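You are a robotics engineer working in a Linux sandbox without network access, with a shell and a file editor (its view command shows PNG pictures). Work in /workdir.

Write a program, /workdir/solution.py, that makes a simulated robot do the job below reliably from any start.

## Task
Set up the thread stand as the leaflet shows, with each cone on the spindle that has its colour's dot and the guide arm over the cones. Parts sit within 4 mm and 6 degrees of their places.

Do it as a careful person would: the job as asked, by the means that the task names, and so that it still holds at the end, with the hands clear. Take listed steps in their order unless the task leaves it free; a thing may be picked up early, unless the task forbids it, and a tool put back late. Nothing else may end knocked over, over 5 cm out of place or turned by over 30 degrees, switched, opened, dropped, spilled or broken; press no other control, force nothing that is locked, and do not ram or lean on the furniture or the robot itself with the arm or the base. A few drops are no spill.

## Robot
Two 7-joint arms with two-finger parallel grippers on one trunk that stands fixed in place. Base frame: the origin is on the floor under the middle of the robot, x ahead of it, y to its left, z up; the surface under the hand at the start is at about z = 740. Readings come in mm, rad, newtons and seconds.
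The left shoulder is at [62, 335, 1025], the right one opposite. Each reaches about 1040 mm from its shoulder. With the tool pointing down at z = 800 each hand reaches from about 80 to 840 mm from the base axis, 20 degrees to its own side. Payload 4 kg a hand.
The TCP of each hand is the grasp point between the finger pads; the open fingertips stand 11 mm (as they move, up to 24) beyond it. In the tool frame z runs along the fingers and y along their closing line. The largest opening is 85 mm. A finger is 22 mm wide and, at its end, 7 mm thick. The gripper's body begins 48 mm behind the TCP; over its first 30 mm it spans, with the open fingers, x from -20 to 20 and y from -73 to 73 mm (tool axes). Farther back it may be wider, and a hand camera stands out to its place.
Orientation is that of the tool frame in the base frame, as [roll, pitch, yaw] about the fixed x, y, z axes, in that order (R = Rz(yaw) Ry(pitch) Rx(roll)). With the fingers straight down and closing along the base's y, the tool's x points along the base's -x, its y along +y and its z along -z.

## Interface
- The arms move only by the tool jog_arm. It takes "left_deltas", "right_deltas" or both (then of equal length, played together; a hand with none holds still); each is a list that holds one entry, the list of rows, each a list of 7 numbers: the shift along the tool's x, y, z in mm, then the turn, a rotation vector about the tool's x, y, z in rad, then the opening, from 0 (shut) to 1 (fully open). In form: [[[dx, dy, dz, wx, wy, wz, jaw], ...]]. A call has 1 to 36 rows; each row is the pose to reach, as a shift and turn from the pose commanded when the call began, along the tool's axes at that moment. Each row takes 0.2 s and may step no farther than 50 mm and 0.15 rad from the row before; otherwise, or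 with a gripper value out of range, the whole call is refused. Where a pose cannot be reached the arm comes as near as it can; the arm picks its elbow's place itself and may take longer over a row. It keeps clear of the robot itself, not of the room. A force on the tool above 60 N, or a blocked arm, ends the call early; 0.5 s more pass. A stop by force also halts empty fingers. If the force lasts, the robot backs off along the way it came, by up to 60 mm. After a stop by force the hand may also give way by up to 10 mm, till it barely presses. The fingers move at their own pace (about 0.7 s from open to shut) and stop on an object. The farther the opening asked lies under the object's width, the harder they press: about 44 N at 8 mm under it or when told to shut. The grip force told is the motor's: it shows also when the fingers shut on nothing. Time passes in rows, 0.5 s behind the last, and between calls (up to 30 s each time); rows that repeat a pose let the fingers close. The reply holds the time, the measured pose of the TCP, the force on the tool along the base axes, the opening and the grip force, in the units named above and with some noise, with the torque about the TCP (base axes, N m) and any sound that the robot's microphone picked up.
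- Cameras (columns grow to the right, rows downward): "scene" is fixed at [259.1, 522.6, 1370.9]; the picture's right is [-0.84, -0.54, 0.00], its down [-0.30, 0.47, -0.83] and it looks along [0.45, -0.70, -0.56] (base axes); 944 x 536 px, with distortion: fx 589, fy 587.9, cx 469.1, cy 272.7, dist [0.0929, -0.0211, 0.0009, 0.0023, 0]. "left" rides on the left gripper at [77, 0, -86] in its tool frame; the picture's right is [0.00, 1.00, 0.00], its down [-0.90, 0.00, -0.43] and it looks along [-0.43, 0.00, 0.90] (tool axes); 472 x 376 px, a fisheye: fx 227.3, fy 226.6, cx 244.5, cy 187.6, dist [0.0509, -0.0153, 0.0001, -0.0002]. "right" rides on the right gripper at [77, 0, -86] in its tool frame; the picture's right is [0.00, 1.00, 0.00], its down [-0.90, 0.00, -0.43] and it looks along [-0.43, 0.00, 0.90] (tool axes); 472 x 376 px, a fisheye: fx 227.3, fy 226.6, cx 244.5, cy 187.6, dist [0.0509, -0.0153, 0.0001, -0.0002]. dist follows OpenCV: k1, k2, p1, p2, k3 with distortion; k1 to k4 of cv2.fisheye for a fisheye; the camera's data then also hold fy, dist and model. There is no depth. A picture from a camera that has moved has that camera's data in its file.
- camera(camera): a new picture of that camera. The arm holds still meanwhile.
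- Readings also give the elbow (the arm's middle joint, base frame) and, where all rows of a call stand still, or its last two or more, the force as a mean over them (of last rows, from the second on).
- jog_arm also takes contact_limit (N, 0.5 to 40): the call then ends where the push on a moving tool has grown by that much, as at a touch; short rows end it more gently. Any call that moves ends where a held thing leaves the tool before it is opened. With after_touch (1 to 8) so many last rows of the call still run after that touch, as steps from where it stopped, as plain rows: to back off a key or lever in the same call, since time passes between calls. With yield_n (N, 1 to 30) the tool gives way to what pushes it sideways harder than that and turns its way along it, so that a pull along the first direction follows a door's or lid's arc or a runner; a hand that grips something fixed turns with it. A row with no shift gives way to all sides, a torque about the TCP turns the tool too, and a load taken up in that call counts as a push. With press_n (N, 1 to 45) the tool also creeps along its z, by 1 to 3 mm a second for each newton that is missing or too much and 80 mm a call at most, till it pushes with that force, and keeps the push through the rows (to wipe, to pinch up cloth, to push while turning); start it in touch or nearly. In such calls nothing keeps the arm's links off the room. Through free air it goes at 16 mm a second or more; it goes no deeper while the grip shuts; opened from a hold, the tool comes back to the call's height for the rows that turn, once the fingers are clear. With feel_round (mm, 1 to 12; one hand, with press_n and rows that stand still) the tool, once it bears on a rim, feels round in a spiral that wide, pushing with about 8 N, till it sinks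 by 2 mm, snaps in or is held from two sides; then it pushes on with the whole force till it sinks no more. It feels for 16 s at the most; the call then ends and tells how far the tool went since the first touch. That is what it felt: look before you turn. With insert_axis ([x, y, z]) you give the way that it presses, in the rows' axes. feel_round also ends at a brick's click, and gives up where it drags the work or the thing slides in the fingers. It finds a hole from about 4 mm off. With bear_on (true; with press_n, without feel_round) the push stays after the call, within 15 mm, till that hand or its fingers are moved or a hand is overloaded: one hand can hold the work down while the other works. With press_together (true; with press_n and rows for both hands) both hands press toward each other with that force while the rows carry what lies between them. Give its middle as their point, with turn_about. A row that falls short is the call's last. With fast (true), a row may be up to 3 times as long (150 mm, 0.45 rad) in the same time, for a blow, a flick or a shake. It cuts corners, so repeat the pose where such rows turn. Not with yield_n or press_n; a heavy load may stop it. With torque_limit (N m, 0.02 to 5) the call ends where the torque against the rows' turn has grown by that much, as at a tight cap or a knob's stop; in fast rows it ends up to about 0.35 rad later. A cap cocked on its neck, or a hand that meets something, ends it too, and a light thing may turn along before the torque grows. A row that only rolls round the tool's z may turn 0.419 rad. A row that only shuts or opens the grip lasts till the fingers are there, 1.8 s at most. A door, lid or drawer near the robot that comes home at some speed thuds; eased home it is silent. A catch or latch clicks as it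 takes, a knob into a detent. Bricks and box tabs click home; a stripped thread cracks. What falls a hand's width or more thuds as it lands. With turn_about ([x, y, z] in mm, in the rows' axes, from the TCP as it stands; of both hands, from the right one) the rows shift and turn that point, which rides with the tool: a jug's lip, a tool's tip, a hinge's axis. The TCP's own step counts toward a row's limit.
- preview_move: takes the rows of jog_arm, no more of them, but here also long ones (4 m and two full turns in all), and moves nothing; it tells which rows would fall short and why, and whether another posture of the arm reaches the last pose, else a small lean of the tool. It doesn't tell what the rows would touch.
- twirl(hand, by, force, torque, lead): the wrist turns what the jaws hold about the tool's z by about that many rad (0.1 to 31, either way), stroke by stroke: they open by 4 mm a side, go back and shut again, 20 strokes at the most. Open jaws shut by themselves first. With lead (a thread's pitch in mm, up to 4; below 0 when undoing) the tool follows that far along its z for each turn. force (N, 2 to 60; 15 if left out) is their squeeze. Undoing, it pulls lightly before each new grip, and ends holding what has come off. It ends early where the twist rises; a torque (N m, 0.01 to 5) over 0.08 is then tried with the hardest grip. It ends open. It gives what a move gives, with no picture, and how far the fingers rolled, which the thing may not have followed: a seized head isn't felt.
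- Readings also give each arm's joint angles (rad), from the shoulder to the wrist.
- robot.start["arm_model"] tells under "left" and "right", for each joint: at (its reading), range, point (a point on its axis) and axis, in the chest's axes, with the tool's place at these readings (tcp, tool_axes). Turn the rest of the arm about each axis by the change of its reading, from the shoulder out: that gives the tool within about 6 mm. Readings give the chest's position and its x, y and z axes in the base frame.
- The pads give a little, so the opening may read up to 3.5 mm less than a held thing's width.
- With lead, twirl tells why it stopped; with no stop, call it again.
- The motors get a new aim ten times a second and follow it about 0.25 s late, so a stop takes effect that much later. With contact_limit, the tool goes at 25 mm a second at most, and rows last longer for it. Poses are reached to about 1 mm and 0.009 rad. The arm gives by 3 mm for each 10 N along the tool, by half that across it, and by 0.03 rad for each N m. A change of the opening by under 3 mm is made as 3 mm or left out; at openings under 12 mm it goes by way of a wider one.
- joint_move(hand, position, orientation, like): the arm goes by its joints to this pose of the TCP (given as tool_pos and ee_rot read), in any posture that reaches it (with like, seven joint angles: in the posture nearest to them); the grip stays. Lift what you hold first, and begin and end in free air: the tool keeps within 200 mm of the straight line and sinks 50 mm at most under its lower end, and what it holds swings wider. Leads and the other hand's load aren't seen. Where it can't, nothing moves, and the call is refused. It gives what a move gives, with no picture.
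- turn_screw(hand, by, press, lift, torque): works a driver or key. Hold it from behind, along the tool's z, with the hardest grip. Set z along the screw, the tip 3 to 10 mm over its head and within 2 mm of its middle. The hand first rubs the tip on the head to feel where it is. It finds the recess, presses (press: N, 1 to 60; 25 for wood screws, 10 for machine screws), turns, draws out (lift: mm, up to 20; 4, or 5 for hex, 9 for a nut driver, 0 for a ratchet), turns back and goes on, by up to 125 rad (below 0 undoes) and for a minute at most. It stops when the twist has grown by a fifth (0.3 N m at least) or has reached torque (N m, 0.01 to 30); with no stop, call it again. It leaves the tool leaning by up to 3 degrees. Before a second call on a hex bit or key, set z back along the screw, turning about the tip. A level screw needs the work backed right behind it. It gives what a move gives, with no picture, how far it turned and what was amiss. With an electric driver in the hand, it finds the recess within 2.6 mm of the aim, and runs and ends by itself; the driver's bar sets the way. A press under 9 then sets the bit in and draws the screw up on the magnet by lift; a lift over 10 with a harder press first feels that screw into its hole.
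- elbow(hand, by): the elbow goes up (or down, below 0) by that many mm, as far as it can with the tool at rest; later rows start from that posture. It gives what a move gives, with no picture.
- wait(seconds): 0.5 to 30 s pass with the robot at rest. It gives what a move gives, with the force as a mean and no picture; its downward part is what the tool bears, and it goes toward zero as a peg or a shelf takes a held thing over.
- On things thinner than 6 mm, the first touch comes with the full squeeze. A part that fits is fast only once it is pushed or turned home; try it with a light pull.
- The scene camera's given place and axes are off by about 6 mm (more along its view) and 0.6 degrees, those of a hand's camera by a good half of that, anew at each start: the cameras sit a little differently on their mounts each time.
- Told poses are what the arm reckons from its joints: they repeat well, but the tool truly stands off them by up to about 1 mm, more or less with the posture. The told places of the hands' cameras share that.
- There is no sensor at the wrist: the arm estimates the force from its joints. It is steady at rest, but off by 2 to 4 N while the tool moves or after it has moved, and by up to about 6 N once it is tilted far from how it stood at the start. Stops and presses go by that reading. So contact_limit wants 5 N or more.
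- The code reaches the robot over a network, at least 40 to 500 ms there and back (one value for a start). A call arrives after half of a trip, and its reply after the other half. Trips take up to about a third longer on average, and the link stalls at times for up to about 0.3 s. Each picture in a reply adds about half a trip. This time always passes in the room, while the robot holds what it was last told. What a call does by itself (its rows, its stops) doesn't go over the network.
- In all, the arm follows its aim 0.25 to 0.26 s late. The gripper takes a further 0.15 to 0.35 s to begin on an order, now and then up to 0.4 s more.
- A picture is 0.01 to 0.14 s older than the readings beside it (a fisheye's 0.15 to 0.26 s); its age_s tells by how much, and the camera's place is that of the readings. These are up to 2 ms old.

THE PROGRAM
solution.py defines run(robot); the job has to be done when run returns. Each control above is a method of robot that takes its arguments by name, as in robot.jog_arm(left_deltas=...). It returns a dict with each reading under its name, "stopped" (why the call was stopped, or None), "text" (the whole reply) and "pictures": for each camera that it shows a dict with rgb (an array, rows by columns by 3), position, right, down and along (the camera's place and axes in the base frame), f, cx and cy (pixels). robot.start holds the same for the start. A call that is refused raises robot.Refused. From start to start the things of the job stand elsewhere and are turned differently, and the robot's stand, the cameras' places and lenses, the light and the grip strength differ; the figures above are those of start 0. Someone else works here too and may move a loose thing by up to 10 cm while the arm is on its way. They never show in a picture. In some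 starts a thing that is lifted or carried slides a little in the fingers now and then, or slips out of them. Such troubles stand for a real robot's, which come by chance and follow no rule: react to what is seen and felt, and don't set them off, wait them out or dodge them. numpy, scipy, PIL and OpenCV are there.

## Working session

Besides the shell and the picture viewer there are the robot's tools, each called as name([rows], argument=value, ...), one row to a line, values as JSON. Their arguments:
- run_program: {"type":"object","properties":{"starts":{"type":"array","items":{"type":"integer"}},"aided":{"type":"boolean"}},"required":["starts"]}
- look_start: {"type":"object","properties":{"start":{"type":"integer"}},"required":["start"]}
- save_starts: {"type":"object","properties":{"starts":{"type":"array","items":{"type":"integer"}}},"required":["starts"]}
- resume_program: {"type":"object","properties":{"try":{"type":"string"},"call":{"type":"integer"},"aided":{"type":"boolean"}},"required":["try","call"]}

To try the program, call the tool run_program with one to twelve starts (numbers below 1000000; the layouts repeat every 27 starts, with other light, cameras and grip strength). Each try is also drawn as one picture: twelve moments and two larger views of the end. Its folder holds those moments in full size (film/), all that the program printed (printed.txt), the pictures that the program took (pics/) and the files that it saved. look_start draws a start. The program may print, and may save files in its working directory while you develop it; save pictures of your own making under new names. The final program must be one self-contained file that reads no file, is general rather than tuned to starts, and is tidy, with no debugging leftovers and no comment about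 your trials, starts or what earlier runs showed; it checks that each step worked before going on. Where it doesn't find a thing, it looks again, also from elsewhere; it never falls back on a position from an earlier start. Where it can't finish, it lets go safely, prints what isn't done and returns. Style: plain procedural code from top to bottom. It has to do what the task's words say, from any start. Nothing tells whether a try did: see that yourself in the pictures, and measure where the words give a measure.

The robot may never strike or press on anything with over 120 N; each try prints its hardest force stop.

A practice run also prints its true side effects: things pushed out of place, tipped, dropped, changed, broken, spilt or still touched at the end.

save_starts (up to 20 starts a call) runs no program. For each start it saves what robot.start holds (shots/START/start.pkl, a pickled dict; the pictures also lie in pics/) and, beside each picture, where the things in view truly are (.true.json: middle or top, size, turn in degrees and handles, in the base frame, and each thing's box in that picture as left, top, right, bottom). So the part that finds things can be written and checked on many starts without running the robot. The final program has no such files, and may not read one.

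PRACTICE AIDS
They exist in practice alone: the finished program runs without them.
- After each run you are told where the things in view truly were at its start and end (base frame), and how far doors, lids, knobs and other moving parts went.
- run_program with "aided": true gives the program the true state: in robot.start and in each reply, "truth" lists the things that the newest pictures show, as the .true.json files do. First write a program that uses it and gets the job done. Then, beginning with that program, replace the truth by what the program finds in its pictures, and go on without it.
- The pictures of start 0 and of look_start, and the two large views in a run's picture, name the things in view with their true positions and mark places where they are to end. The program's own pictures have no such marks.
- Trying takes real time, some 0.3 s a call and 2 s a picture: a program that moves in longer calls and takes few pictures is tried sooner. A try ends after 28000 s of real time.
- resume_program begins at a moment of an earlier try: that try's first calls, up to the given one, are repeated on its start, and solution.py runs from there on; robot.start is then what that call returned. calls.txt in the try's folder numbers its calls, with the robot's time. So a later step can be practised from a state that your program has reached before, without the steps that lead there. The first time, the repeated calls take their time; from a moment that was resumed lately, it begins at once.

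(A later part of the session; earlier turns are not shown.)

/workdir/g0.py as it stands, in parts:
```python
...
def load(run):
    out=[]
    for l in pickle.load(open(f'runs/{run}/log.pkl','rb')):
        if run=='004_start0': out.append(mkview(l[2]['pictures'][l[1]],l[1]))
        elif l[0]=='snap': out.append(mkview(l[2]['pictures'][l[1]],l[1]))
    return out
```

run_program(starts=[0,1,2,3,5,6,7,8,9,10])

```text
start 0: the program ran to its end; ended at 604 s after 298 calls; force stops 0; side effects: none; picture: runs/010_start0/film.png
truly, at the start (base frame, mm): stand base middle [676.0, -178.0, 784.0], turned -88.0 degrees; cone dish middle [660.0, 23.0, 745.0], turned 147.0 degrees; cone holder middle [565.0, -25.0, 761.0], turned -32.0 degrees; cone dish middle [598.0, 139.0, 745.0], turned -11.0 degrees; cone holder middle [760.0, 8.0, 761.0], turned 138.0 degrees; cone dish middle [730.0, 214.0, 745.0], turned -88.0 degrees; cone holder middle [766.0, 142.0, 761.0], turned -95.0 degrees; overlock cone middle [509.0, -347.0, 795.0], turned 178.0 degrees; overlock cone middle [505.0, -259.0, 795.0], turned -95.0 degrees; overlock cone middle [680.0, -563.0, 795.0], turned -141.0 degrees; square mast middle [572.0, -169.0, 746.0], turned 142.0 degrees; guide arm middle [872.0, -359.0, 753.0], turned -163.0 degrees; roll spindle middle [630.0, 300.0, 767.0], turned 90.0 degrees; roll spindle middle [710.0, 300.0, 767.0], turned 90.0 degrees; spindle block middle [710.0, 300.0, 749.0], turned -90.0 degrees
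truly, at the end (base frame, mm): stand base middle [676.0, -178.0, 784.0], turned -88.0 degrees; cone dish middle [662.0, -178.0, 763.0], turned 149.0 degrees; cone holder middle [565.0, -25.0, 761.0], turned -32.0 degrees; cone dish middle [660.0, -94.0, 763.0], turned -1.0 degrees; cone holder middle [760.0, 8.0, 761.0], turned 138.0 degrees; cone dish middle [660.0, -94.0, 774.0], turned -96.0 degrees; cone holder middle [766.0, 142.0, 761.0], turned -95.0 degrees; overlock cone middle [509.0, -347.0, 795.0], turned 178.0 degrees; overlock cone middle [505.0, -259.0, 795.0], turned -95.0 degrees; overlock cone middle [680.0, -563.0, 795.0], turned -141.0 degrees; square mast middle [572.0, -169.0, 746.0], turned 142.0 degrees; guide arm middle [872.0, -359.0, 753.0], turned -163.0 degrees; guide bar middle [587.0, 500.0, 746.0], turned -90.0 degrees; roll spindle middle [630.0, 300.0, 767.0], turned 90.0 degrees; dispenser base middle [687.0, 500.0, 771.0], turned -90.0 degrees; roll spindle middle [710.0, 300.0, 767.0], turned 90.0 degrees
Setback: the held thing left the tool
   at 84 placed 1
   found [('holder', array([566., -25., 740.]), np.float64(1.0), 0.95, np.float64(0.93))] missed [('dish', 'plain', 1)] 124
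   found [('holder', array([566., -25., 740.]), np.float64(1.0), 0.95, np.float64(0.93))] missed [('dish', 'plain', 1)] 171
Setback: no dish is to be seen
   at 171 placed 2
   found [('holder', array([566., -25., 740.]), np.float64(1.0), 0.95, np.float64(0.93))] missed [('dish', 'plain', 1)] 202
Setback: no dish is to be seen
   at 202 placed 2
   found [('holder', array([566., -25., 740.]), np.float64(1.0), 0.95, np.float64(0.93))] missed [('dish', 'plain', 1)] 233
Setback: no dish is to be seen
   at 233 placed 2
   found [('holder', array([566., -25., 740.]), np.float64(1.0), 0.95, np.float64(0.93))] missed [('dish', 'plain', 1)] 264
Setback: no dish is to be seen
   at 264 placed 2
   found [('holder', array([566., -25., 740.]), np.float64(1.0), 0.95, np.float64(0.93))] missed [('dish', 'plain', 1)] 295
Setback: no dish is to be seen
   at 295 placed 2
Not done: dish, holder, holder, holder, cone, cone, cone, mast, guide

start 1: the program ran to its end; ended at 583 s after 297 calls; force stops 0; side effects: none; picture: runs/010_start1/film.png
truly, at the start (base frame, mm): stand base middle [583.0, -4.0, 784.0], turned -85.0 degrees; cone dish middle [405.0, 97.0, 745.0], turned -25.0 degrees; cone holder middle [636.0, 365.0, 761.0], turned 21.0 degrees; cone dish middle [603.0, 184.0, 745.0], turned -18.0 degrees; cone holder middle [712.0, 252.0, 761.0], turned 87.0 degrees; cone dish middle [505.0, 250.0, 745.0], turned 169.0 degrees; cone holder middle [593.0, 303.0, 761.0], turned -131.0 degrees; overlock cone middle [433.0, -159.0, 795.0], turned -85.0 degrees; overlock cone middle [429.0, -45.0, 795.0], turned 2.0 degrees; overlock cone middle [631.0, -325.0, 795.0], turned -86.0 degrees; square mast middle [481.0, -10.0, 746.0], turned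 142.0 degrees; guide arm middle [705.0, -198.0, 753.0], turned 1.0 degrees; roll spindle middle [530.0, 450.0, 767.0], turned 90.0 degrees; roll spindle middle [610.0, 450.0, 767.0], turned 90.0 degrees; spindle block middle [610.0, 450.0, 749.0], turned -90.0 degrees; roll spindle middle [690.0, 450.0, 767.0], turned 90.0 degrees
truly, at the end (base frame, mm): stand base middle [583.0, -4.0, 784.0], turned -85.0 degrees; cone dish middle [569.0, -5.0, 763.0], turned -23.0 degrees; cone dish middle [562.0, 79.0, 763.0], turned -13.0 degrees; cone dish middle [576.0, -90.0, 763.0], turned 176.0 degrees; cone holder middle [569.0, -5.0, 783.0], turned -116.0 degrees; overlock cone middle [563.0, 79.0, 817.0], turned -84.0 degrees; overlock cone middle [570.0, -5.0, 817.0], turned 8.0 degrees; overlock cone middle [577.0, -90.0, 817.0], turned -88.0 degrees; square mast middle [629.0, 0.0, 858.0], turned 95.0 degrees; guide arm middle [597.0, -3.0, 948.0], turned -85.0 degrees; roll spindle middle [530.0, 450.0, 767.0], turned 90.0 degrees; roll spindle middle [610.0, 450.0, 767.0], turned 90.0 degrees; spindle block middle [610.0, 450.0, 749.0], turned -90.0 degrees; roll spindle middle [690.0, 450.0, 767.0], turned 90.0 degrees; guide bar middle [487.0, 650.0, 746.0], turned -90.0 degrees; dispenser base middle [587.0, 650.0, 771.0], turned -90.0 degrees
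A holder is no longer where it was.
Setback: something has been moved
   at 106 placed 3
   found [('holder', array([552., 369., 740.]), np.float64(1.0), 0.94, np.float64(0.83))] missed [] 117
Setback: stopped in row 5 (left hand): the held thing left the tool; the commanded pose is now the measured one
   at 144 placed 4
   found [('holder', array([634., 363., 740.]), np.float64(1.0), 0.87, np.float64(0.83))] missed [] 155
   touched at 30.0 261
Setback: the arm fell short
   at 270 placed 10
   touched at 23.7 288
The stand is set up.

start 2: the program ran to its end; ended at 701 s after 310 calls; force stops 0; side effects: none; picture: runs/010_start2/film.png
truly, at the start (base frame, mm): stand base middle [697.0, 116.0, 784.0], turned 91.0 degrees; cone dish middle [558.0, 258.0, 745.0], turned 10.0 degrees; cone holder middle [502.0, 429.0, 761.0], turned -95.0 degrees; cone dish middle [614.0, 390.0, 745.0], turned -129.0 degrees; cone holder middle [400.0, 136.0, 761.0], turned -53.0 degrees; cone dish middle [807.0, 407.0, 745.0], turned 97.0 degrees; cone holder middle [659.0, 303.0, 761.0], turned -142.0 degrees; overlock cone middle [700.0, -116.0, 795.0], turned 126.0 degrees; overlock cone middle [610.0, -366.0, 795.0], turned -62.0 degrees; overlock cone middle [418.0, 44.0, 795.0], turned -118.0 degrees; square mast middle [512.0, 22.0, 746.0], turned 123.0 degrees; guide arm middle [805.0, -256.0, 753.0], turned -87.0 degrees; roll spindle middle [580.0, 500.0, 767.0], turned 90.0 degrees; roll spindle middle [660.0, 500.0, 767.0], turned 90.0 degrees; spindle block middle [660.0, 500.0, 749.0], turned -90.0 degrees; guide bar middle [537.0, 700.0, 746.0], turned -90.0 degrees
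truly, at the end (base frame, mm): stand base middle [697.0, 116.0, 784.0], turned 91.0 degrees; cone dish middle [712.0, 31.0, 763.0], turned 13.0 degrees; cone dish middle [711.0, 116.0, 763.0], turned -125.0 degrees; cone dish middle [710.0, 200.0, 763.0], turned 88.0 degrees; overlock cone middle [712.0, 31.0, 817.0], turned 121.0 degrees; overlock cone middle [711.0, 116.0, 817.0], turned -61.0 degrees; overlock cone middle [711.0, 201.0, 817.0], turned -121.0 degrees; square mast middle [651.0, 115.0, 858.0], turned -89.0 degrees; guide arm middle [682.0, 116.0, 948.0], turned 91.0 degrees; roll spindle middle [580.0, 500.0, 767.0], turned 90.0 degrees; roll spindle middle [660.0, 500.0, 767.0], turned 90.0 degrees; spindle block middle [660.0, 500.0, 749.0], turned -90.0 degrees; folded teal t-shirt middle [486.0, -664.0, 770.0], turned -89.0 degrees; folded teal t-shirt middle [492.0, -658.0, 750.0], turned -91.0 degrees; roll spindle middle [740.0, 500.0, 767.0], turned 90.0 degrees; guide bar middle [537.0, 700.0, 746.0], turned -90.0 degrees
   touched at 35.7 121
A holder is no longer where it was.
Setback: something has been moved
   at 131 placed 4
   found [('holder', array([491., 344., 740.]), np.float64(1.0), 0.87, np.float64(0.86))] missed [] 142
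  [238] ['heard: thud']
Setback: stopped in row 5 (left hand): the held thing left the tool; the commanded pose is now the measured one
   at 239 placed 9
   found [('mast', array([506.,   8., 746.]), np.float64(0.0), 0.98, np.float64(0.61))] missed [] 251
The stand is set up.

start 3: the program ran to its end; ended at 738 s after 318 calls; force stops 0; side effects: none; picture: runs/010_start3/film.png
truly, at the start (base frame, mm): stand base middle [611.0, -1.0, 784.0], turned -95.0 degrees; cone dish middle [518.0, 201.0, 745.0], turned 175.0 degrees; cone holder middle [369.0, 189.0, 761.0], turned 90.0 degrees; cone dish middle [357.0, -74.0, 745.0], turned -174.0 degrees; cone holder middle [671.0, 174.0, 761.0], turned -25.0 degrees; cone dish middle [744.0, 97.0, 745.0], turned 180.0 degrees; cone holder middle [643.0, 287.0, 761.0], turned 51.0 degrees; overlock cone middle [337.0, -207.0, 795.0], turned 46.0 degrees; overlock cone middle [477.0, -271.0, 795.0], turned -2.0 degrees; overlock cone middle [432.0, -195.0, 795.0], turned 104.0 degrees; square mast middle [473.0, 8.0, 746.0], turned 139.0 degrees; guide arm middle [829.0, -232.0, 753.0], turned 179.0 degrees
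truly, at the end (base frame, mm): stand base middle [611.0, -1.0, 784.0], turned -95.0 degrees; cone dish middle [597.0, 0.0, 763.0], turned 178.0 degrees; cone dish middle [605.0, 85.0, 763.0], turned -176.0 degrees; cone dish middle [590.0, -84.0, 763.0], turned 161.0 degrees; overlock cone middle [605.0, 85.0, 817.0], turned 53.0 degrees; overlock cone middle [598.0, 0.0, 817.0], turned 6.0 degrees; overlock cone middle [589.0, -84.0, 817.0], turned 111.0 degrees; square mast middle [435.0, -28.0, 746.0], turned -2.0 degrees; guide arm middle [829.0, -232.0, 753.0], turned 179.0 degrees; roll spindle middle [530.0, 450.0, 767.0], turned 90.0 degrees; roll spindle middle [610.0, 450.0, 767.0], turned 90.0 degrees; spindle block middle [610.0, 450.0, 749.0], turned -90.0 degrees; roll spindle middle [690.0, 450.0, 767.0], turned 90.0 degrees; folded teal t-shirt middle [436.0, -714.0, 770.0], turned -89.0 degrees; folded teal t-shirt middle [441.0, -709.0, 750.0], turned -91.0 degrees
Setback: the arm fell short
   at 218 placed 9
   found [('mast', array([472.,   7., 746.]), np.float64(-0.0), 0.85, np.float64(0.67))] missed [] 234
Setback: the arm fell short
   at 244 placed 9
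   found [('mast', array([474.,   7., 746.]), np.float64(-0.0), 0.85, np.float64(0.73))] missed [] 260
Setback: the arm fell short
   at 270 placed 9
   found [('mast', array([474.,   7., 746.]), np.float64(-0.0), 0.86, np.float64(0.72))] missed [] 286
Setback: the arm fell short
   at 296 placed 9
   found [('mast', array([473.,   7., 746.]), np.float64(0.0), 0.87, np.float64(0.66))] missed [] 312
A mast is no longer where it was.
Setback: something has been moved
   at 315 placed 9
Not done: mast, guide

start 5: the program ran to its end; ended at 512 s after 248 calls; force stops 0; side effects: none; picture: runs/010_start5/film.png
truly, at the start (base frame, mm): stand base middle [635.0, 34.0, 784.0], turned -87.0 degrees; cone dish middle [628.0, 214.0, 745.0], turned 2.0 degrees; cone holder middle [694.0, 406.0, 761.0], turned -37.0 degrees; cone dish middle [570.0, 422.0, 745.0], turned 82.0 degrees; cone holder middle [630.0, 320.0, 761.0], turned 76.0 degrees; cone dish middle [459.0, 206.0, 745.0], turned -178.0 degrees; cone holder middle [739.0, 232.0, 761.0], turned -41.0 degrees; overlock cone middle [456.0, -140.0, 795.0], turned 57.0 degrees; overlock cone middle [632.0, -229.0, 795.0], turned -33.0 degrees; overlock cone middle [804.0, -68.0, 795.0], turned 168.0 degrees; square mast middle [518.0, 20.0, 746.0], turned 152.0 degrees; guide arm middle [871.0, -233.0, 753.0], turned 147.0 degrees; roll spindle middle [580.0, 500.0, 767.0], turned 90.0 degrees; roll spindle middle [660.0, 500.0, 767.0], turned 90.0 degrees; spindle block middle [660.0, 500.0, 749.0], turned -90.0 degrees
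truly, at the end (base frame, mm): stand base middle [635.0, 34.0, 784.0], turned -87.0 degrees; cone dish middle [617.0, 119.0, 763.0], turned 3.0 degrees; cone dish middle [625.0, -52.0, 763.0], turned 90.0 degrees; cone dish middle [621.0, 34.0, 763.0], turned 179.0 degrees; overlock cone middle [617.0, 119.0, 817.0], turned 52.0 degrees; overlock cone middle [621.0, 34.0, 817.0], turned -29.0 degrees; overlock cone middle [624.0, -52.0, 817.0], turned -178.0 degrees; square mast middle [681.0, 36.0, 858.0], turned -87.0 degrees; guide arm middle [649.0, 35.0, 948.0], turned -87.0 degrees; roll spindle middle [580.0, 500.0, 767.0], turned 90.0 degrees; roll spindle middle [660.0, 500.0, 767.0], turned 90.0 degrees; spindle block middle [660.0, 500.0, 749.0], turned -90.0 degrees; folded teal t-shirt middle [486.0, -664.0, 770.0], turned -89.0 degrees; folded teal t-shirt middle [491.0, -659.0, 750.0], turned -91.0 degrees; roll spindle middle [740.0, 500.0, 767.0], turned 90.0 degrees; guide bar middle [537.0, 700.0, 746.0], turned -90.0 degrees
The stand is set up.

start 6: the program ran to its end; ended at 856 s after 448 calls; force stops 0; side effects: none; picture: runs/010_start6/film.png
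truly, at the start (base frame, mm): stand base middle [690.0, -139.0, 784.0], turned -82.0 degrees; cone dish middle [407.0, 159.0, 745.0], turned -138.0 degrees; cone holder middle [621.0, 178.0, 761.0], turned 139.0 degrees; cone dish middle [512.0, 113.0, 745.0], turned -66.0 degrees; cone holder middle [511.0, -94.0, 761.0], turned -177.0 degrees; cone dish middle [553.0, -13.0, 745.0], turned 91.0 degrees; cone holder middle [738.0, 276.0, 761.0], turned -21.0 degrees; overlock cone middle [432.0, -166.0, 795.0], turned -54.0 degrees; overlock cone middle [482.0, -320.0, 795.0], turned 33.0 degrees; overlock cone middle [581.0, -343.0, 795.0], turned 33.0 degrees; square mast middle [560.0, -163.0, 746.0], turned 146.0 degrees; guide arm middle [804.0, -429.0, 753.0], turned 175.0 degrees; roll spindle middle [580.0, 350.0, 767.0], turned 90.0 degrees; roll spindle middle [660.0, 350.0, 767.0], turned 90.0 degrees; spindle block middle [660.0, 350.0, 749.0], turned -90.0 degrees
truly, at the end (base frame, mm): stand base middle [670.0, -108.0, 784.0], turned -75.0 degrees; cone dish middle [634.0, -30.0, 763.0], turned -136.0 degrees; cone dish middle [656.0, -112.0, 763.0], turned -61.0 degrees; cone dish middle [679.0, -193.0, 763.0], turned 104.0 degrees; overlock cone middle [632.0, -30.0, 817.0], turned -50.0 degrees; overlock cone middle [655.0, -112.0, 817.0], turned 43.0 degrees; overlock cone middle [678.0, -193.0, 817.0], turned 41.0 degrees; square mast middle [716.0, -95.0, 858.0], turned 15.0 degrees; guide arm middle [804.0, -429.0, 753.0], turned 175.0 degrees; roll spindle middle [580.0, 350.0, 767.0], turned 90.0 degrees; guide bar middle [537.0, 550.0, 746.0], turned -90.0 degrees; roll spindle middle [660.0, 350.0, 767.0], turned 90.0 degrees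; spindle block middle [660.0, 350.0, 749.0], turned -90.0 degrees; dispenser base middle [637.0, 550.0, 771.0], turned -90.0 degrees; roll spindle middle [740.0, 350.0, 767.0], turned 90.0 degrees
A holder is no longer where it was.
Setback: something has been moved
   at 105 placed 3
   found [('holder', array([468.,  -6., 740.]), np.float64(1.0), 0.91, np.float64(0.82))] missed [] 116
   touched at 30.7 240
   touched at 29.9 246
   touched at 29.8 251
   touched at 30.1 257
   touched at 30.1 264
   touched at 30.1 271
Setback: the mast does not go on
   at 272 placed 9
   found [('mast', array([ 559., -163.,  746.]), np.float64(0.0), 0.83, np.float64(0.6))] missed [] 289
   touched at 30.0 305
   touched at 30.0 310
   touched at 30.1 317
   touched at 29.9 323
   touched at 30.1 330
   touched at 30.1 336
Setback: the mast does not go on
   at 337 placed 9
   found [('mast', array([ 558., -162.,  746.]), np.float64(0.0), 0.82, np.float64(0.71))] missed [] 354
Setback: the arm fell short
   at 372 placed 9
   found [('guide', array([ 801., -460.,  740.]), np.float64(1.0), 0.87, np.float64(0.98))] missed [('mast', 'plain', 1)] 414
Setback: no mast is to be seen
   at 414 placed 9
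   found [('guide', array([ 801., -460.,  740.]), np.float64(1.0), 0.87, np.float64(0.98))] missed [('mast', 'plain', 1)] 445
Setback: no mast is to be seen
   at 445 placed 9
Not done: mast, guide

start 7: the program ran to its end; ended at 554 s after 270 calls; force stops 0; side effects: none; picture: runs/010_start7/film.png
truly, at the start (base frame, mm): stand base middle [669.0, -162.0, 784.0], turned -85.0 degrees; cone dish middle [446.0, -38.0, 745.0], turned -102.0 degrees; cone holder middle [433.0, 62.0, 761.0], turned -84.0 degrees; cone dish middle [741.0, 130.0, 745.0], turned -172.0 degrees; cone holder middle [515.0, 115.0, 761.0], turned 73.0 degrees; cone dish middle [721.0, 213.0, 745.0], turned 10.0 degrees; cone holder middle [720.0, 62.0, 761.0], turned -11.0 degrees; overlock cone middle [556.0, -382.0, 795.0], turned -56.0 degrees; overlock cone middle [555.0, -487.0, 795.0], turned -161.0 degrees; overlock cone middle [451.0, -170.0, 795.0], turned -105.0 degrees; square mast middle [531.0, -151.0, 746.0], turned 136.0 degrees; guide arm middle [858.0, -421.0, 753.0], turned 47.0 degrees; roll spindle middle [580.0, 300.0, 767.0], turned 90.0 degrees; roll spindle middle [660.0, 300.0, 767.0], turned 90.0 degrees
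truly, at the end (base frame, mm): stand base middle [669.0, -162.0, 784.0], turned -85.0 degrees; cone dish middle [655.0, -163.0, 763.0], turned -108.0 degrees; cone dish middle [662.0, -247.0, 763.0], turned -170.0 degrees; cone dish middle [648.0, -78.0, 763.0], turned 3.0 degrees; overlock cone middle [649.0, -77.0, 817.0], turned -52.0 degrees; overlock cone middle [654.0, -163.0, 817.0], turned -163.0 degrees; overlock cone middle [663.0, -247.0, 817.0], turned -99.0 degrees; square mast middle [715.0, -158.0, 858.0], turned 5.0 degrees; guide arm middle [683.0, -160.0, 948.0], turned -85.0 degrees; roll spindle middle [580.0, 300.0, 767.0], turned 90.0 degrees; roll spindle middle [660.0, 300.0, 767.0], turned 90.0 degrees; spindle block middle [660.0, 300.0, 749.0], turned -90.0 degrees; roll spindle middle [740.0, 300.0, 767.0], turned 90.0 degrees
   touched at 31.3 223
The stand is set up.

start 8: the program ran to its end; ended at 1064 s after 511 calls; force stops 0; side effects: none; picture: runs/010_start8/film.png
truly, at the start (base frame, mm): stand base middle [689.0, -122.0, 784.0], turned 176.0 degrees; cone dish middle [457.0, 276.0, 745.0], turned -146.0 degrees; cone holder middle [609.0, 107.0, 761.0], turned -172.0 degrees; cone dish middle [369.0, 94.0, 745.0], turned 35.0 degrees; cone holder middle [432.0, -96.0, 761.0], turned 132.0 degrees; cone dish middle [685.0, 86.0, 745.0], turned 2.0 degrees; cone holder middle [798.0, 53.0, 761.0], turned 20.0 degrees; overlock cone middle [681.0, -357.0, 795.0], turned 108.0 degrees; overlock cone middle [518.0, -260.0, 795.0], turned 11.0 degrees; overlock cone middle [696.0, -263.0, 795.0], turned -6.0 degrees; square mast middle [528.0, -72.0, 746.0], turned 141.0 degrees; guide arm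 middle [901.0, -364.0, 753.0], turned 148.0 degrees; roll spindle middle [580.0, 350.0, 767.0], turned 90.0 degrees; roll spindle middle [660.0, 350.0, 767.0], turned 90.0 degrees
truly, at the end (base frame, mm): stand base middle [689.0, -122.0, 784.0], turned 176.0 degrees; cone dish middle [690.0, -108.0, 763.0], turned -149.0 degrees; cone holder middle [775.0, -114.0, 783.0], turned -165.0 degrees; cone dish middle [775.0, -114.0, 763.0], turned 43.0 degrees; cone holder middle [690.0, -108.0, 783.0], turned 141.0 degrees; cone dish middle [606.0, -103.0, 763.0], turned 9.0 degrees; cone holder middle [817.0, 52.0, 761.0], turned 27.0 degrees; overlock cone middle [681.0, -357.0, 795.0], turned 108.0 degrees; overlock cone middle [518.0, -260.0, 795.0], turned 11.0 degrees; overlock cone middle [696.0, -263.0, 795.0], turned -6.0 degrees; square mast middle [528.0, -72.0, 746.0], turned 141.0 degrees; guide arm middle [901.0, -364.0, 753.0], turned 148.0 degrees; roll spindle middle [580.0, 350.0, 767.0], turned 90.0 degrees; guide bar middle [537.0, 550.0, 746.0], turned -90.0 degrees; roll spindle middle [660.0, 350.0, 767.0], turned 90.0 degrees; spindle block middle [660.0, 350.0, 749.0], turned -90.0 degrees
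Setback: the holder is not to be seen on its seat
   at 141 placed 4
   found [('holder', array([798.,  53., 740.]), np.float64(1.0), 0.88, np.float64(0.95))] missed [('holder', 'plain', 1)] 182
   touched at 40.7 196
   touched at 39.9 202
   touched at 40.3 209
   touched at 39.2 216
   touched at 39.9 227
   touched at 40.5 232
Setback: the holder does not go on
   at 233 placed 4
   found [('holder', array([803.,  55., 740.]), np.float64(1.0), 0.91, np.float64(0.78))] missed [('holder', 'plain', 1)] 278
   touched at 39.9 291
   touched at 40.1 297
   touched at 40.2 304
   touched at 39.4 310
   touched at 39.2 317
   touched at 39.5 324
Setback: the holder does not go on
   at 325 placed 4
   found [('holder', array([808.,  52., 740.]), np.float64(1.0), 0.86, np.float64(0.75))] missed [('holder', 'plain', 1)] 370
   touched at 40.0 383
   touched at 40.1 387
   touched at 39.5 392
   touched at 39.2 397
   touched at 39.8 408
   touched at 39.5 413
Setback: the holder does not go on
   at 414 placed 4
   found [('holder', array([812.,  52., 740.]), np.float64(1.0), 0.81, np.float64(0.72))] missed [('holder', 'plain', 1)] 459
   touched at 40.3 474
   touched at 39.9 479
   touched at 40.2 486
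   touched at 39.8 493
   touched at 40.1 498
   touched at 40.5 503
Setback: the holder does not go on
   at 504 placed 4
Not done: holder, holder, cone, cone, cone, mast, guide

start 9: the program ran to its end; ended at 1005 s after 523 calls; force stops 0; side effects: none; picture: runs/010_start9/film.png
truly, at the start (base frame, mm): stand base middle [636.0, -44.0, 784.0], turned -69.0 degrees; cone dish middle [364.0, 192.0, 745.0], turned -82.0 degrees; cone holder middle [528.0, 256.0, 761.0], turned 3.0 degrees; cone dish middle [704.0, 364.0, 745.0], turned 141.0 degrees; cone holder middle [619.0, 170.0, 761.0], turned 44.0 degrees; cone dish middle [697.0, 271.0, 745.0], turned 173.0 degrees; cone holder middle [396.0, 284.0, 761.0], turned 120.0 degrees; overlock cone middle [472.0, -150.0, 795.0], turned -94.0 degrees; overlock cone middle [464.0, -337.0, 795.0], turned 20.0 degrees; overlock cone middle [788.0, -181.0, 795.0], turned -1.0 degrees; square mast middle [466.0, 20.0, 746.0], turned 146.0 degrees; guide arm middle [649.0, -371.0, 753.0], turned 85.0 degrees; roll spindle middle [530.0, 450.0, 767.0], turned 90.0 degrees
truly, at the end (base frame, mm): stand base middle [636.0, -44.0, 784.0], turned -69.0 degrees; cone dish middle [592.0, 31.0, 763.0], turned -78.0 degrees; cone dish middle [623.0, -48.0, 763.0], turned 146.0 degrees; cone dish middle [654.0, -128.0, 763.0], turned 178.0 degrees; overlock cone middle [592.0, 30.0, 817.0], turned -90.0 degrees; overlock cone middle [623.0, -49.0, 817.0], turned 19.0 degrees; overlock cone middle [654.0, -129.0, 817.0], turned 6.0 degrees; square mast middle [679.0, -27.0, 858.0], turned 21.0 degrees; guide arm middle [649.0, -38.0, 948.0], turned -69.0 degrees; roll spindle middle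 [530.0, 450.0, 767.0], turned 90.0 degrees; roll spindle middle [610.0, 450.0, 767.0], turned 90.0 degrees; spindle block middle [610.0, 450.0, 749.0], turned -90.0 degrees; roll spindle middle [690.0, 450.0, 767.0], turned 90.0 degrees; dispenser base middle [587.0, 650.0, 771.0], turned -90.0 degrees; folded teal t-shirt middle [436.0, -714.0, 770.0], turned -89.0 degrees; folded teal t-shirt middle [442.0, -708.0, 750.0], turned -91.0 degrees
   touched at 31.2 229
   touched at 30.1 235
   touched at 30.1 243
   touched at 30.0 250
   touched at 29.8 255
   touched at 30.2 262
Setback: the mast does not go on
   at 263 placed 9
   found [('mast', array([467.,  -6., 746.]), np.float64(-0.0), 0.73, np.float64(0.63))] missed [] 279
   touched at 19.6 334
   touched at 20.0 340
   touched at 20.0 344
   touched at 20.2 349
   touched at 19.7 355
   touched at 19.9 361
Setback: the guide does not go on
   at 362 placed 10
   found [('guide', array([ 504., -301.,  740.]), np.float64(1.0), 0.85, np.float64(0.94))] missed [] 378
   touched at 17.7 396
   touched at 20.0 402
   touched at 19.8 409
   touched at 20.0 415
   touched at 20.1 420
   touched at 19.9 425
Setback: the guide does not go on
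   at 426 placed 10
   found [('guide', array([ 503., -298.,  740.]), np.float64(1.0), 0.84, np.float64(0.94))] missed [] 442
   touched at 20.0 458
   touched at 20.2 462
   touched at 20.2 468
   touched at 19.9 473
   touched at 19.9 480
   touched at 19.9 487
Setback: the guide does not go on
   at 488 placed 10
   found [('guide', array([ 504., -297.,  740.]), np.float64(1.0), 0.84, np.float64(0.94))] missed [] 504
The stand is set up.

start 10: the program ran to its end; ended at 810 s after 351 calls; force stops 0; side effects: none; picture: runs/010_start10/film.png
truly, at the start (base frame, mm): stand base middle [593.0, -74.0, 784.0], turned -97.0 degrees; cone dish middle [333.0, 20.0, 745.0], turned -71.0 degrees; cone holder middle [711.0, 201.0, 761.0], turned 18.0 degrees; cone dish middle [580.0, 176.0, 745.0], turned -19.0 degrees; cone holder middle [411.0, 151.0, 761.0], turned 87.0 degrees; cone dish middle [701.0, 120.0, 745.0], turned 93.0 degrees; cone holder middle [439.0, 20.0, 761.0], turned 60.0 degrees; overlock cone middle [620.0, -382.0, 795.0], turned 1.0 degrees; overlock cone middle [522.0, -370.0, 795.0], turned -76.0 degrees; overlock cone middle [732.0, -245.0, 795.0], turned 179.0 degrees; square mast middle [468.0, -121.0, 746.0], turned 134.0 degrees; guide arm middle [753.0, -467.0, 753.0], turned -120.0 degrees; roll spindle middle [530.0, 350.0, 767.0], turned 90.0 degrees; roll spindle middle [610.0, 350.0, 767.0], turned 90.0 degrees; spindle block middle [610.0, 350.0, 749.0], turned -90.0 degrees; roll spindle middle [690.0, 350.0, 767.0], turned 90.0 degrees
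truly, at the end (base frame, mm): stand base middle [593.0, -74.0, 784.0], turned -97.0 degrees; cone dish middle [568.0, -157.0, 763.0], turned -76.0 degrees; cone dish middle [589.0, 12.0, 763.0], turned -18.0 degrees; cone dish middle [579.0, -73.0, 763.0], turned 102.0 degrees; overlock cone middle [590.0, 12.0, 817.0], turned 0.0 degrees; overlock cone middle [579.0, -71.0, 817.0], turned -82.0 degrees; overlock cone middle [569.0, -157.0, 817.0], turned -175.0 degrees; square mast middle [638.0, -80.0, 858.0], turned -97.0 degrees; guide arm middle [607.0, -76.0, 948.0], turned -97.0 degrees; roll spindle middle [530.0, 350.0, 767.0], turned 90.0 degrees; roll spindle middle [610.0, 350.0, 767.0], turned 90.0 degrees; guide bar middle [487.0, 550.0, 746.0], turned -90.0 degrees; spindle block middle [610.0, 350.0, 749.0], turned -90.0 degrees; dispenser base middle [587.0, 550.0, 771.0], turned -90.0 degrees; roll spindle middle [690.0, 350.0, 767.0], turned 90.0 degrees; label roll middle [530.0, 755.0, 768.0], turned 10.0 degrees
A holder is no longer where it was.
Setback: something has been moved
   at 106 placed 3
   found [('holder', array([479.,  94., 740.]), np.float64(1.0), 0.95, np.float64(0.92))] missed [] 118
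Setback: the arm fell short
   at 231 placed 9
   found [('mast', array([ 467., -121.,  746.]), np.float64(0.0), 0.86, np.float64(0.56))] missed [] 248
  [259] ['heard: thud']
Setback: stopped in row 12 (left hand): the held thing left the tool; the commanded pose is now the measured one
   at 260 placed 9
   found [('mast', array([ 467., -126.,  746.]), np.float64(0.0), 0.75, np.float64(0.74))] missed [] 270
Setback: the arm fell short
   at 282 placed 9
   found [('mast', array([ 468., -126.,  746.]), np.float64(0.0), 0.86, np.float64(0.61))] missed [] 299
   touched at 29.2 317
   touched at 26.3 343
The stand is set up.
```

```bash
cd /workdir
for s in 6 9; do echo == $s; grep -A32 "^mast" runs/010_start$s/detail.txt | head -34 | cut -c1-100; done
```

```text
== 6
mast [ 559.63 -163.51  745.86] left 1.1 -85 -172 35 True 225
   locate mast [-0.57  0.6  -0.27] 0.99 209 226
   locate mast [ 0.57  0.23 -0.15] 0.77 164 228
   gap 12.1 37.4 [-0.12  0.06 -0.49] [0.1, 2.2, 0.0]
   hold [-0.5  -0.27 -0.18] [ 0.09  0.69 -0.18] 0.8 124 12.1 232
   hold [-0.83  0.43  1.98] [ 0.04 -0.65 -0.1 ] 0.96 106 12.1 235
   stand [-1.65 -0.24  0.75] -0.04 1.0 35
   lined 2.82 [ 0.31 -0.11  0.09] [ 0.33 -0.11  0.17]
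  [239] stop: the force on the tool changed by as much
   lowered 30.69 [0.7, -2.0, -0.3]
   hold [ 0.18  0.08 -0.32] [-0.07 -0.08  0.08] 0.99 105 12.1 241
   stand [-0.16 -0.02  0.09] -0.01 1.0 35
   lined 0.87 [-0.1  -0.94 -0.12] [ 0.24 -0.15  0.28]
  [245] stop: the force on the tool changed by as much
   lowered 29.92 [-0.2, -1.2, -0.5]
   hold [-0.5  -0.02  0.46] [ 0.02 -0.81 -0.05] 0.96 105 12.1 247
   stand [0.16 0.02 0.02] 0.05 0.97 35
   lined 1.07 [-0.26  0.21  0.2 ] [ 0.05 -0.23 -0.13]
  [250] stop: the force on the tool changed by as much
   lowered 29.83 [1.3, -2.6, 0.2]
   hold [ 0.21 -0.08 -0.08] [-0.02  0.67  0.03] 0.99 104 12.1 252
   stand [-0.2  -0.03 -0.02] -0.05 1.0 36
   lined 1.05 [ 0.22 -0.3  -0.43] [-0.11 -0.23 -0.2 ]
  [256] stop: the force on the tool changed by as much
   lowered 30.07 [1.6, -2.7, 0.4]
   hold [ 0.59 -0.16 -0.76] [-0.05  0.32  0.08] 0.99 103 12.1 258
   stand [0.19 0.03 0.02] 0.01 1.0 35
   lined 0.62 [0.1  0.17 0.08] [-0.47 -0.19 -0.16]
  [263] stop: the force on the tool changed by as much
   lowered 30.12 [0.3, -2.5, -0.5]
   hold [-0.32  0.23  0.31] [-0.16 -0.29  0.21] 1.0 109 12.1 265
   stand [-0.35 -0.05 -0.03] -0.02 1.0 36
   lined 0.96 [-1.09 -0.45 -0.3 ] [ 0.3  -0.13 -0.1 ]
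--
== 9
mast [466.28  19.7  745.72] left 1.8 -85 -159 25 True 212
   locate mast [-0.41  0.74 -0.07] 0.97 206 213
   locate mast [ 0.1  -0.16 -0.1 ] 0.69 147 215
   gap 12.0 20.9 [-0.07  0.18  0.1 ] [1.5, 0.6, 0.2]
   hold [0.65 0.07 0.73] [ 0.02 -1.07  0.01] 0.88 142 12.0 219
   hold [-1.65  0.5  -0.14] [-0.15  0.55  0.29] 0.94 99 12.0 222
   stand [-2.63 -1.03  0.3 ] -0.01 1.0 14
   lined 5.34 [-0.33 -0.33  0.92] [0.22 0.07 0.37]
   hold [-0.86  0.25  0.54] [ 0.    0.26 -0.02] 0.94 92 12.0 226
   stand [-0.39 -0.15  0.15] -0.03 1.0 26
   lined 2.05 [ 0.05 -0.25 -0.68] [-0.16 -0.31 -0.12]
  [228] stop: the force on the tool changed by as much
   lowered 31.24 [0.0, 1.2, 3.6]
   hold [-0.23  0.27  0.13] [-0.07 -0.43  0.13] 0.94 93 12.0 230
   stand [0.09 0.04 0.04] 0.02 1.0 25
   lined 0.52 [0.66 0.57 0.02] [ 0.26 -0.23  0.39]
  [234] stop: the force on the tool changed by as much
   lowered 30.1 [-1.2, 0.3, 4.7]
   hold [ 0.11 -0.08 -0.22] [ 0.01 -0.09 -0.03] 0.96 92 12.0 236
   stand [0.17 0.07 0.01] 0.02 1.0 31
   lined 1.13 [-0.08 -0.19 -0.14] [ 0.01  0.32 -0.1 ]
  [242] stop: the force on the tool changed by as much
   lowered 30.13 [-0.4, 0.5, 4.3]
   hold [-0.17 -0.25  0.25] [ 0.04 -0.42 -0.06] 0.97 92 12.0 244
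   stand [ 0.02  0.01 -0.01] 0.01 1.0 27
   lined 2.13 [-0.13  0.52  0.2 ] [-0.   -0.23  0.15]
  [249] stop: the force on the tool changed by as much
   lowered 29.96 [-0.9, -0.2, 1.8]
   hold [ 0.42  0.4  -0.77] [-0.07  0.78  0.13] 0.89 90 12.0 251
   stand [-0.04 -0.02 -0.  ] 0.04 1.0 30
   lined 1.13 [-0.17 -0.38 -0.21] [-0.3   0.11  0.18]
  [254] stop: the force on the tool changed by as much
   lowered 29.84 [0.2, 0.8, 3.8]
--
```

```bash
cd /workdir; python3 - <<'EOF'
import pickle,numpy as np
np.set_printoptions(precision=2,suppress=True,linewidth=200)
for s,i in ((3,217),(10,230),(1,269),(6,371)):
    st,log=pickle.load(open(f'runs/010_start{s}/log.pkl','rb'))
    print('==',s)
    for j in range(i-2,i+1):
        n,k,r=log[j]
        if n!='jog_arm': continue
        h='left' if 'left_deltas' in k else 'right'
        print(j,h,len(k[h+'_deltas'][0]),np.array(k[h+'_deltas'][0][-1]),r[h+'_tool_pos'],r[h+'_joint angles'],r[h+'_contact_force'],[l[:170] for l in r['text'].split('\n') if 'reach' in l or 'stopped' in l])
EOF
for s in 3 10; do grep "^mast" runs/010_start$s/detail.txt; done; grep "^guide" runs/010_start1/detail.txt;  grep "^mast" runs/010_start6/detail.txt
```

```text
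== 3
215 left 6 [ 6.88  0.   -9.83  0.    0.    0.    0.  ] [474.9, 68.3, 779.0] [-0.246, 0.937, -0.682, 1.913, -0.209, 0.323, 1.62] [-0.5, -1.6, -1.4] []
217 left 36 [ 175.69  -80.49 -226.09    0.28   -0.66   -1.81    0.  ] [557.4, 49.6, 1063.6] [0.403, 0.927, -0.195, 0.382, -0.002, 2.053, -0.646] [-0.4, -1.5, -0.8] ['left hand out of reach, approached as far as the arm can: row 36 (row 36: joint 6 at its end (1 is at the shoulder); short by 3.0 mm and 0.087 rad)']
== 10
229 left 36 [ 130.17  -34.82 -258.32    0.29   -0.64   -1.79    0.  ] [513.0, -21.6, 1064.3] [0.515, 0.929, -0.279, 0.391, 0.024, 2.035, -0.777] [1.0, 1.1, 0.3] []
230 left 28 [152.48  45.34  69.81  -0.82  -0.58  -1.12   0.  ] [513.0, -21.8, 1064.0] [0.515, 0.929, -0.279, 0.391, 0.024, 2.035, -0.777] [1.1, 1.1, 0.1] ['left hand out of reach, approached as far as the arm can: row 1 (row 1: joint 6 at its end (1 is at the shoulder); short by 2.0 mm and 0.087 rad)']
== 1
269 right 27 [ 59.88  -3.32 -89.08  -1.06   0.55  -1.7    0.44] [579.4, -81.6, 1022.9] [0.119, 1.098, -0.651, 0.363, 0.028, 2.047, -1.143] [-0.6, 0.2, -2.0] ['right hand out of reach, approached as far as the arm can: row 15 (row 15: joint 6 at its end (1 is at the shoulder); short by 7.0 mm and 0.087 rad)']
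== 6
369 left 19 [34.38 -0.39 23.05  0.    0.    0.    0.  ] [710.5, -137.1, 917.7] [0.887, 1.045, -0.042, 1.011, 1.211, 0.913, 1.386] [2.0, -2.7, 4.1] []
370 left 3 [0.   0.   0.   0.   0.   0.   0.33] [710.6, -137.2, 917.9] [0.887, 1.045, -0.042, 1.009, 1.211, 0.915, 1.388] [1.9, -4.0, -1.6] []
371 left 10 [-86.97   0.62 -58.21   0.     0.     0.     0.33] [709.9, -136.9, 1016.9] [0.866, 0.939, -0.099, 0.908, 1.122, 1.026, 1.606] [2.5, -3.0, -2.1] []
mast [472.61   7.82 745.76] left 1.7 -92 85 35 True 209
mast [472.43   6.96 745.93] left 1.6 -92 85 35 True 235
mast [473.65   7.29 745.95] left 1.6 -92 85 35 True 261
mast [473.53   6.83 745.94] left 1.6 -92 85 35 True 287
mast [472.74   7.44 745.94] left 1.6 -92 85 35 True 313
mast [ 468.1  -120.66  745.59] left 1.3 -97 83 35 True 221
mast [ 466.9  -121.28  745.93] left 1.3 -97 83 35 True 251
mast [ 467.35 -126.24  745.91] left 1.3 -97 83 35 True 272
mast [ 468.09 -126.29  745.94] left 1.3 -97 83 35 True 302
guide [ 704.64 -168.46  740.54] right 0.9 91 5 20 True 269
guide [ 704.64 -168.46  740.54] right 0.9 91 5 20 True 274
mast [ 559.63 -163.51  745.86] left 1.1 -85 -172 35 True 225
mast [ 558.53 -163.4   745.92] left 1.1 -85 -172 35 True 291
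mast [ 558.14 -162.49  745.92] left 1.1 -85 -172 35 True 357
```

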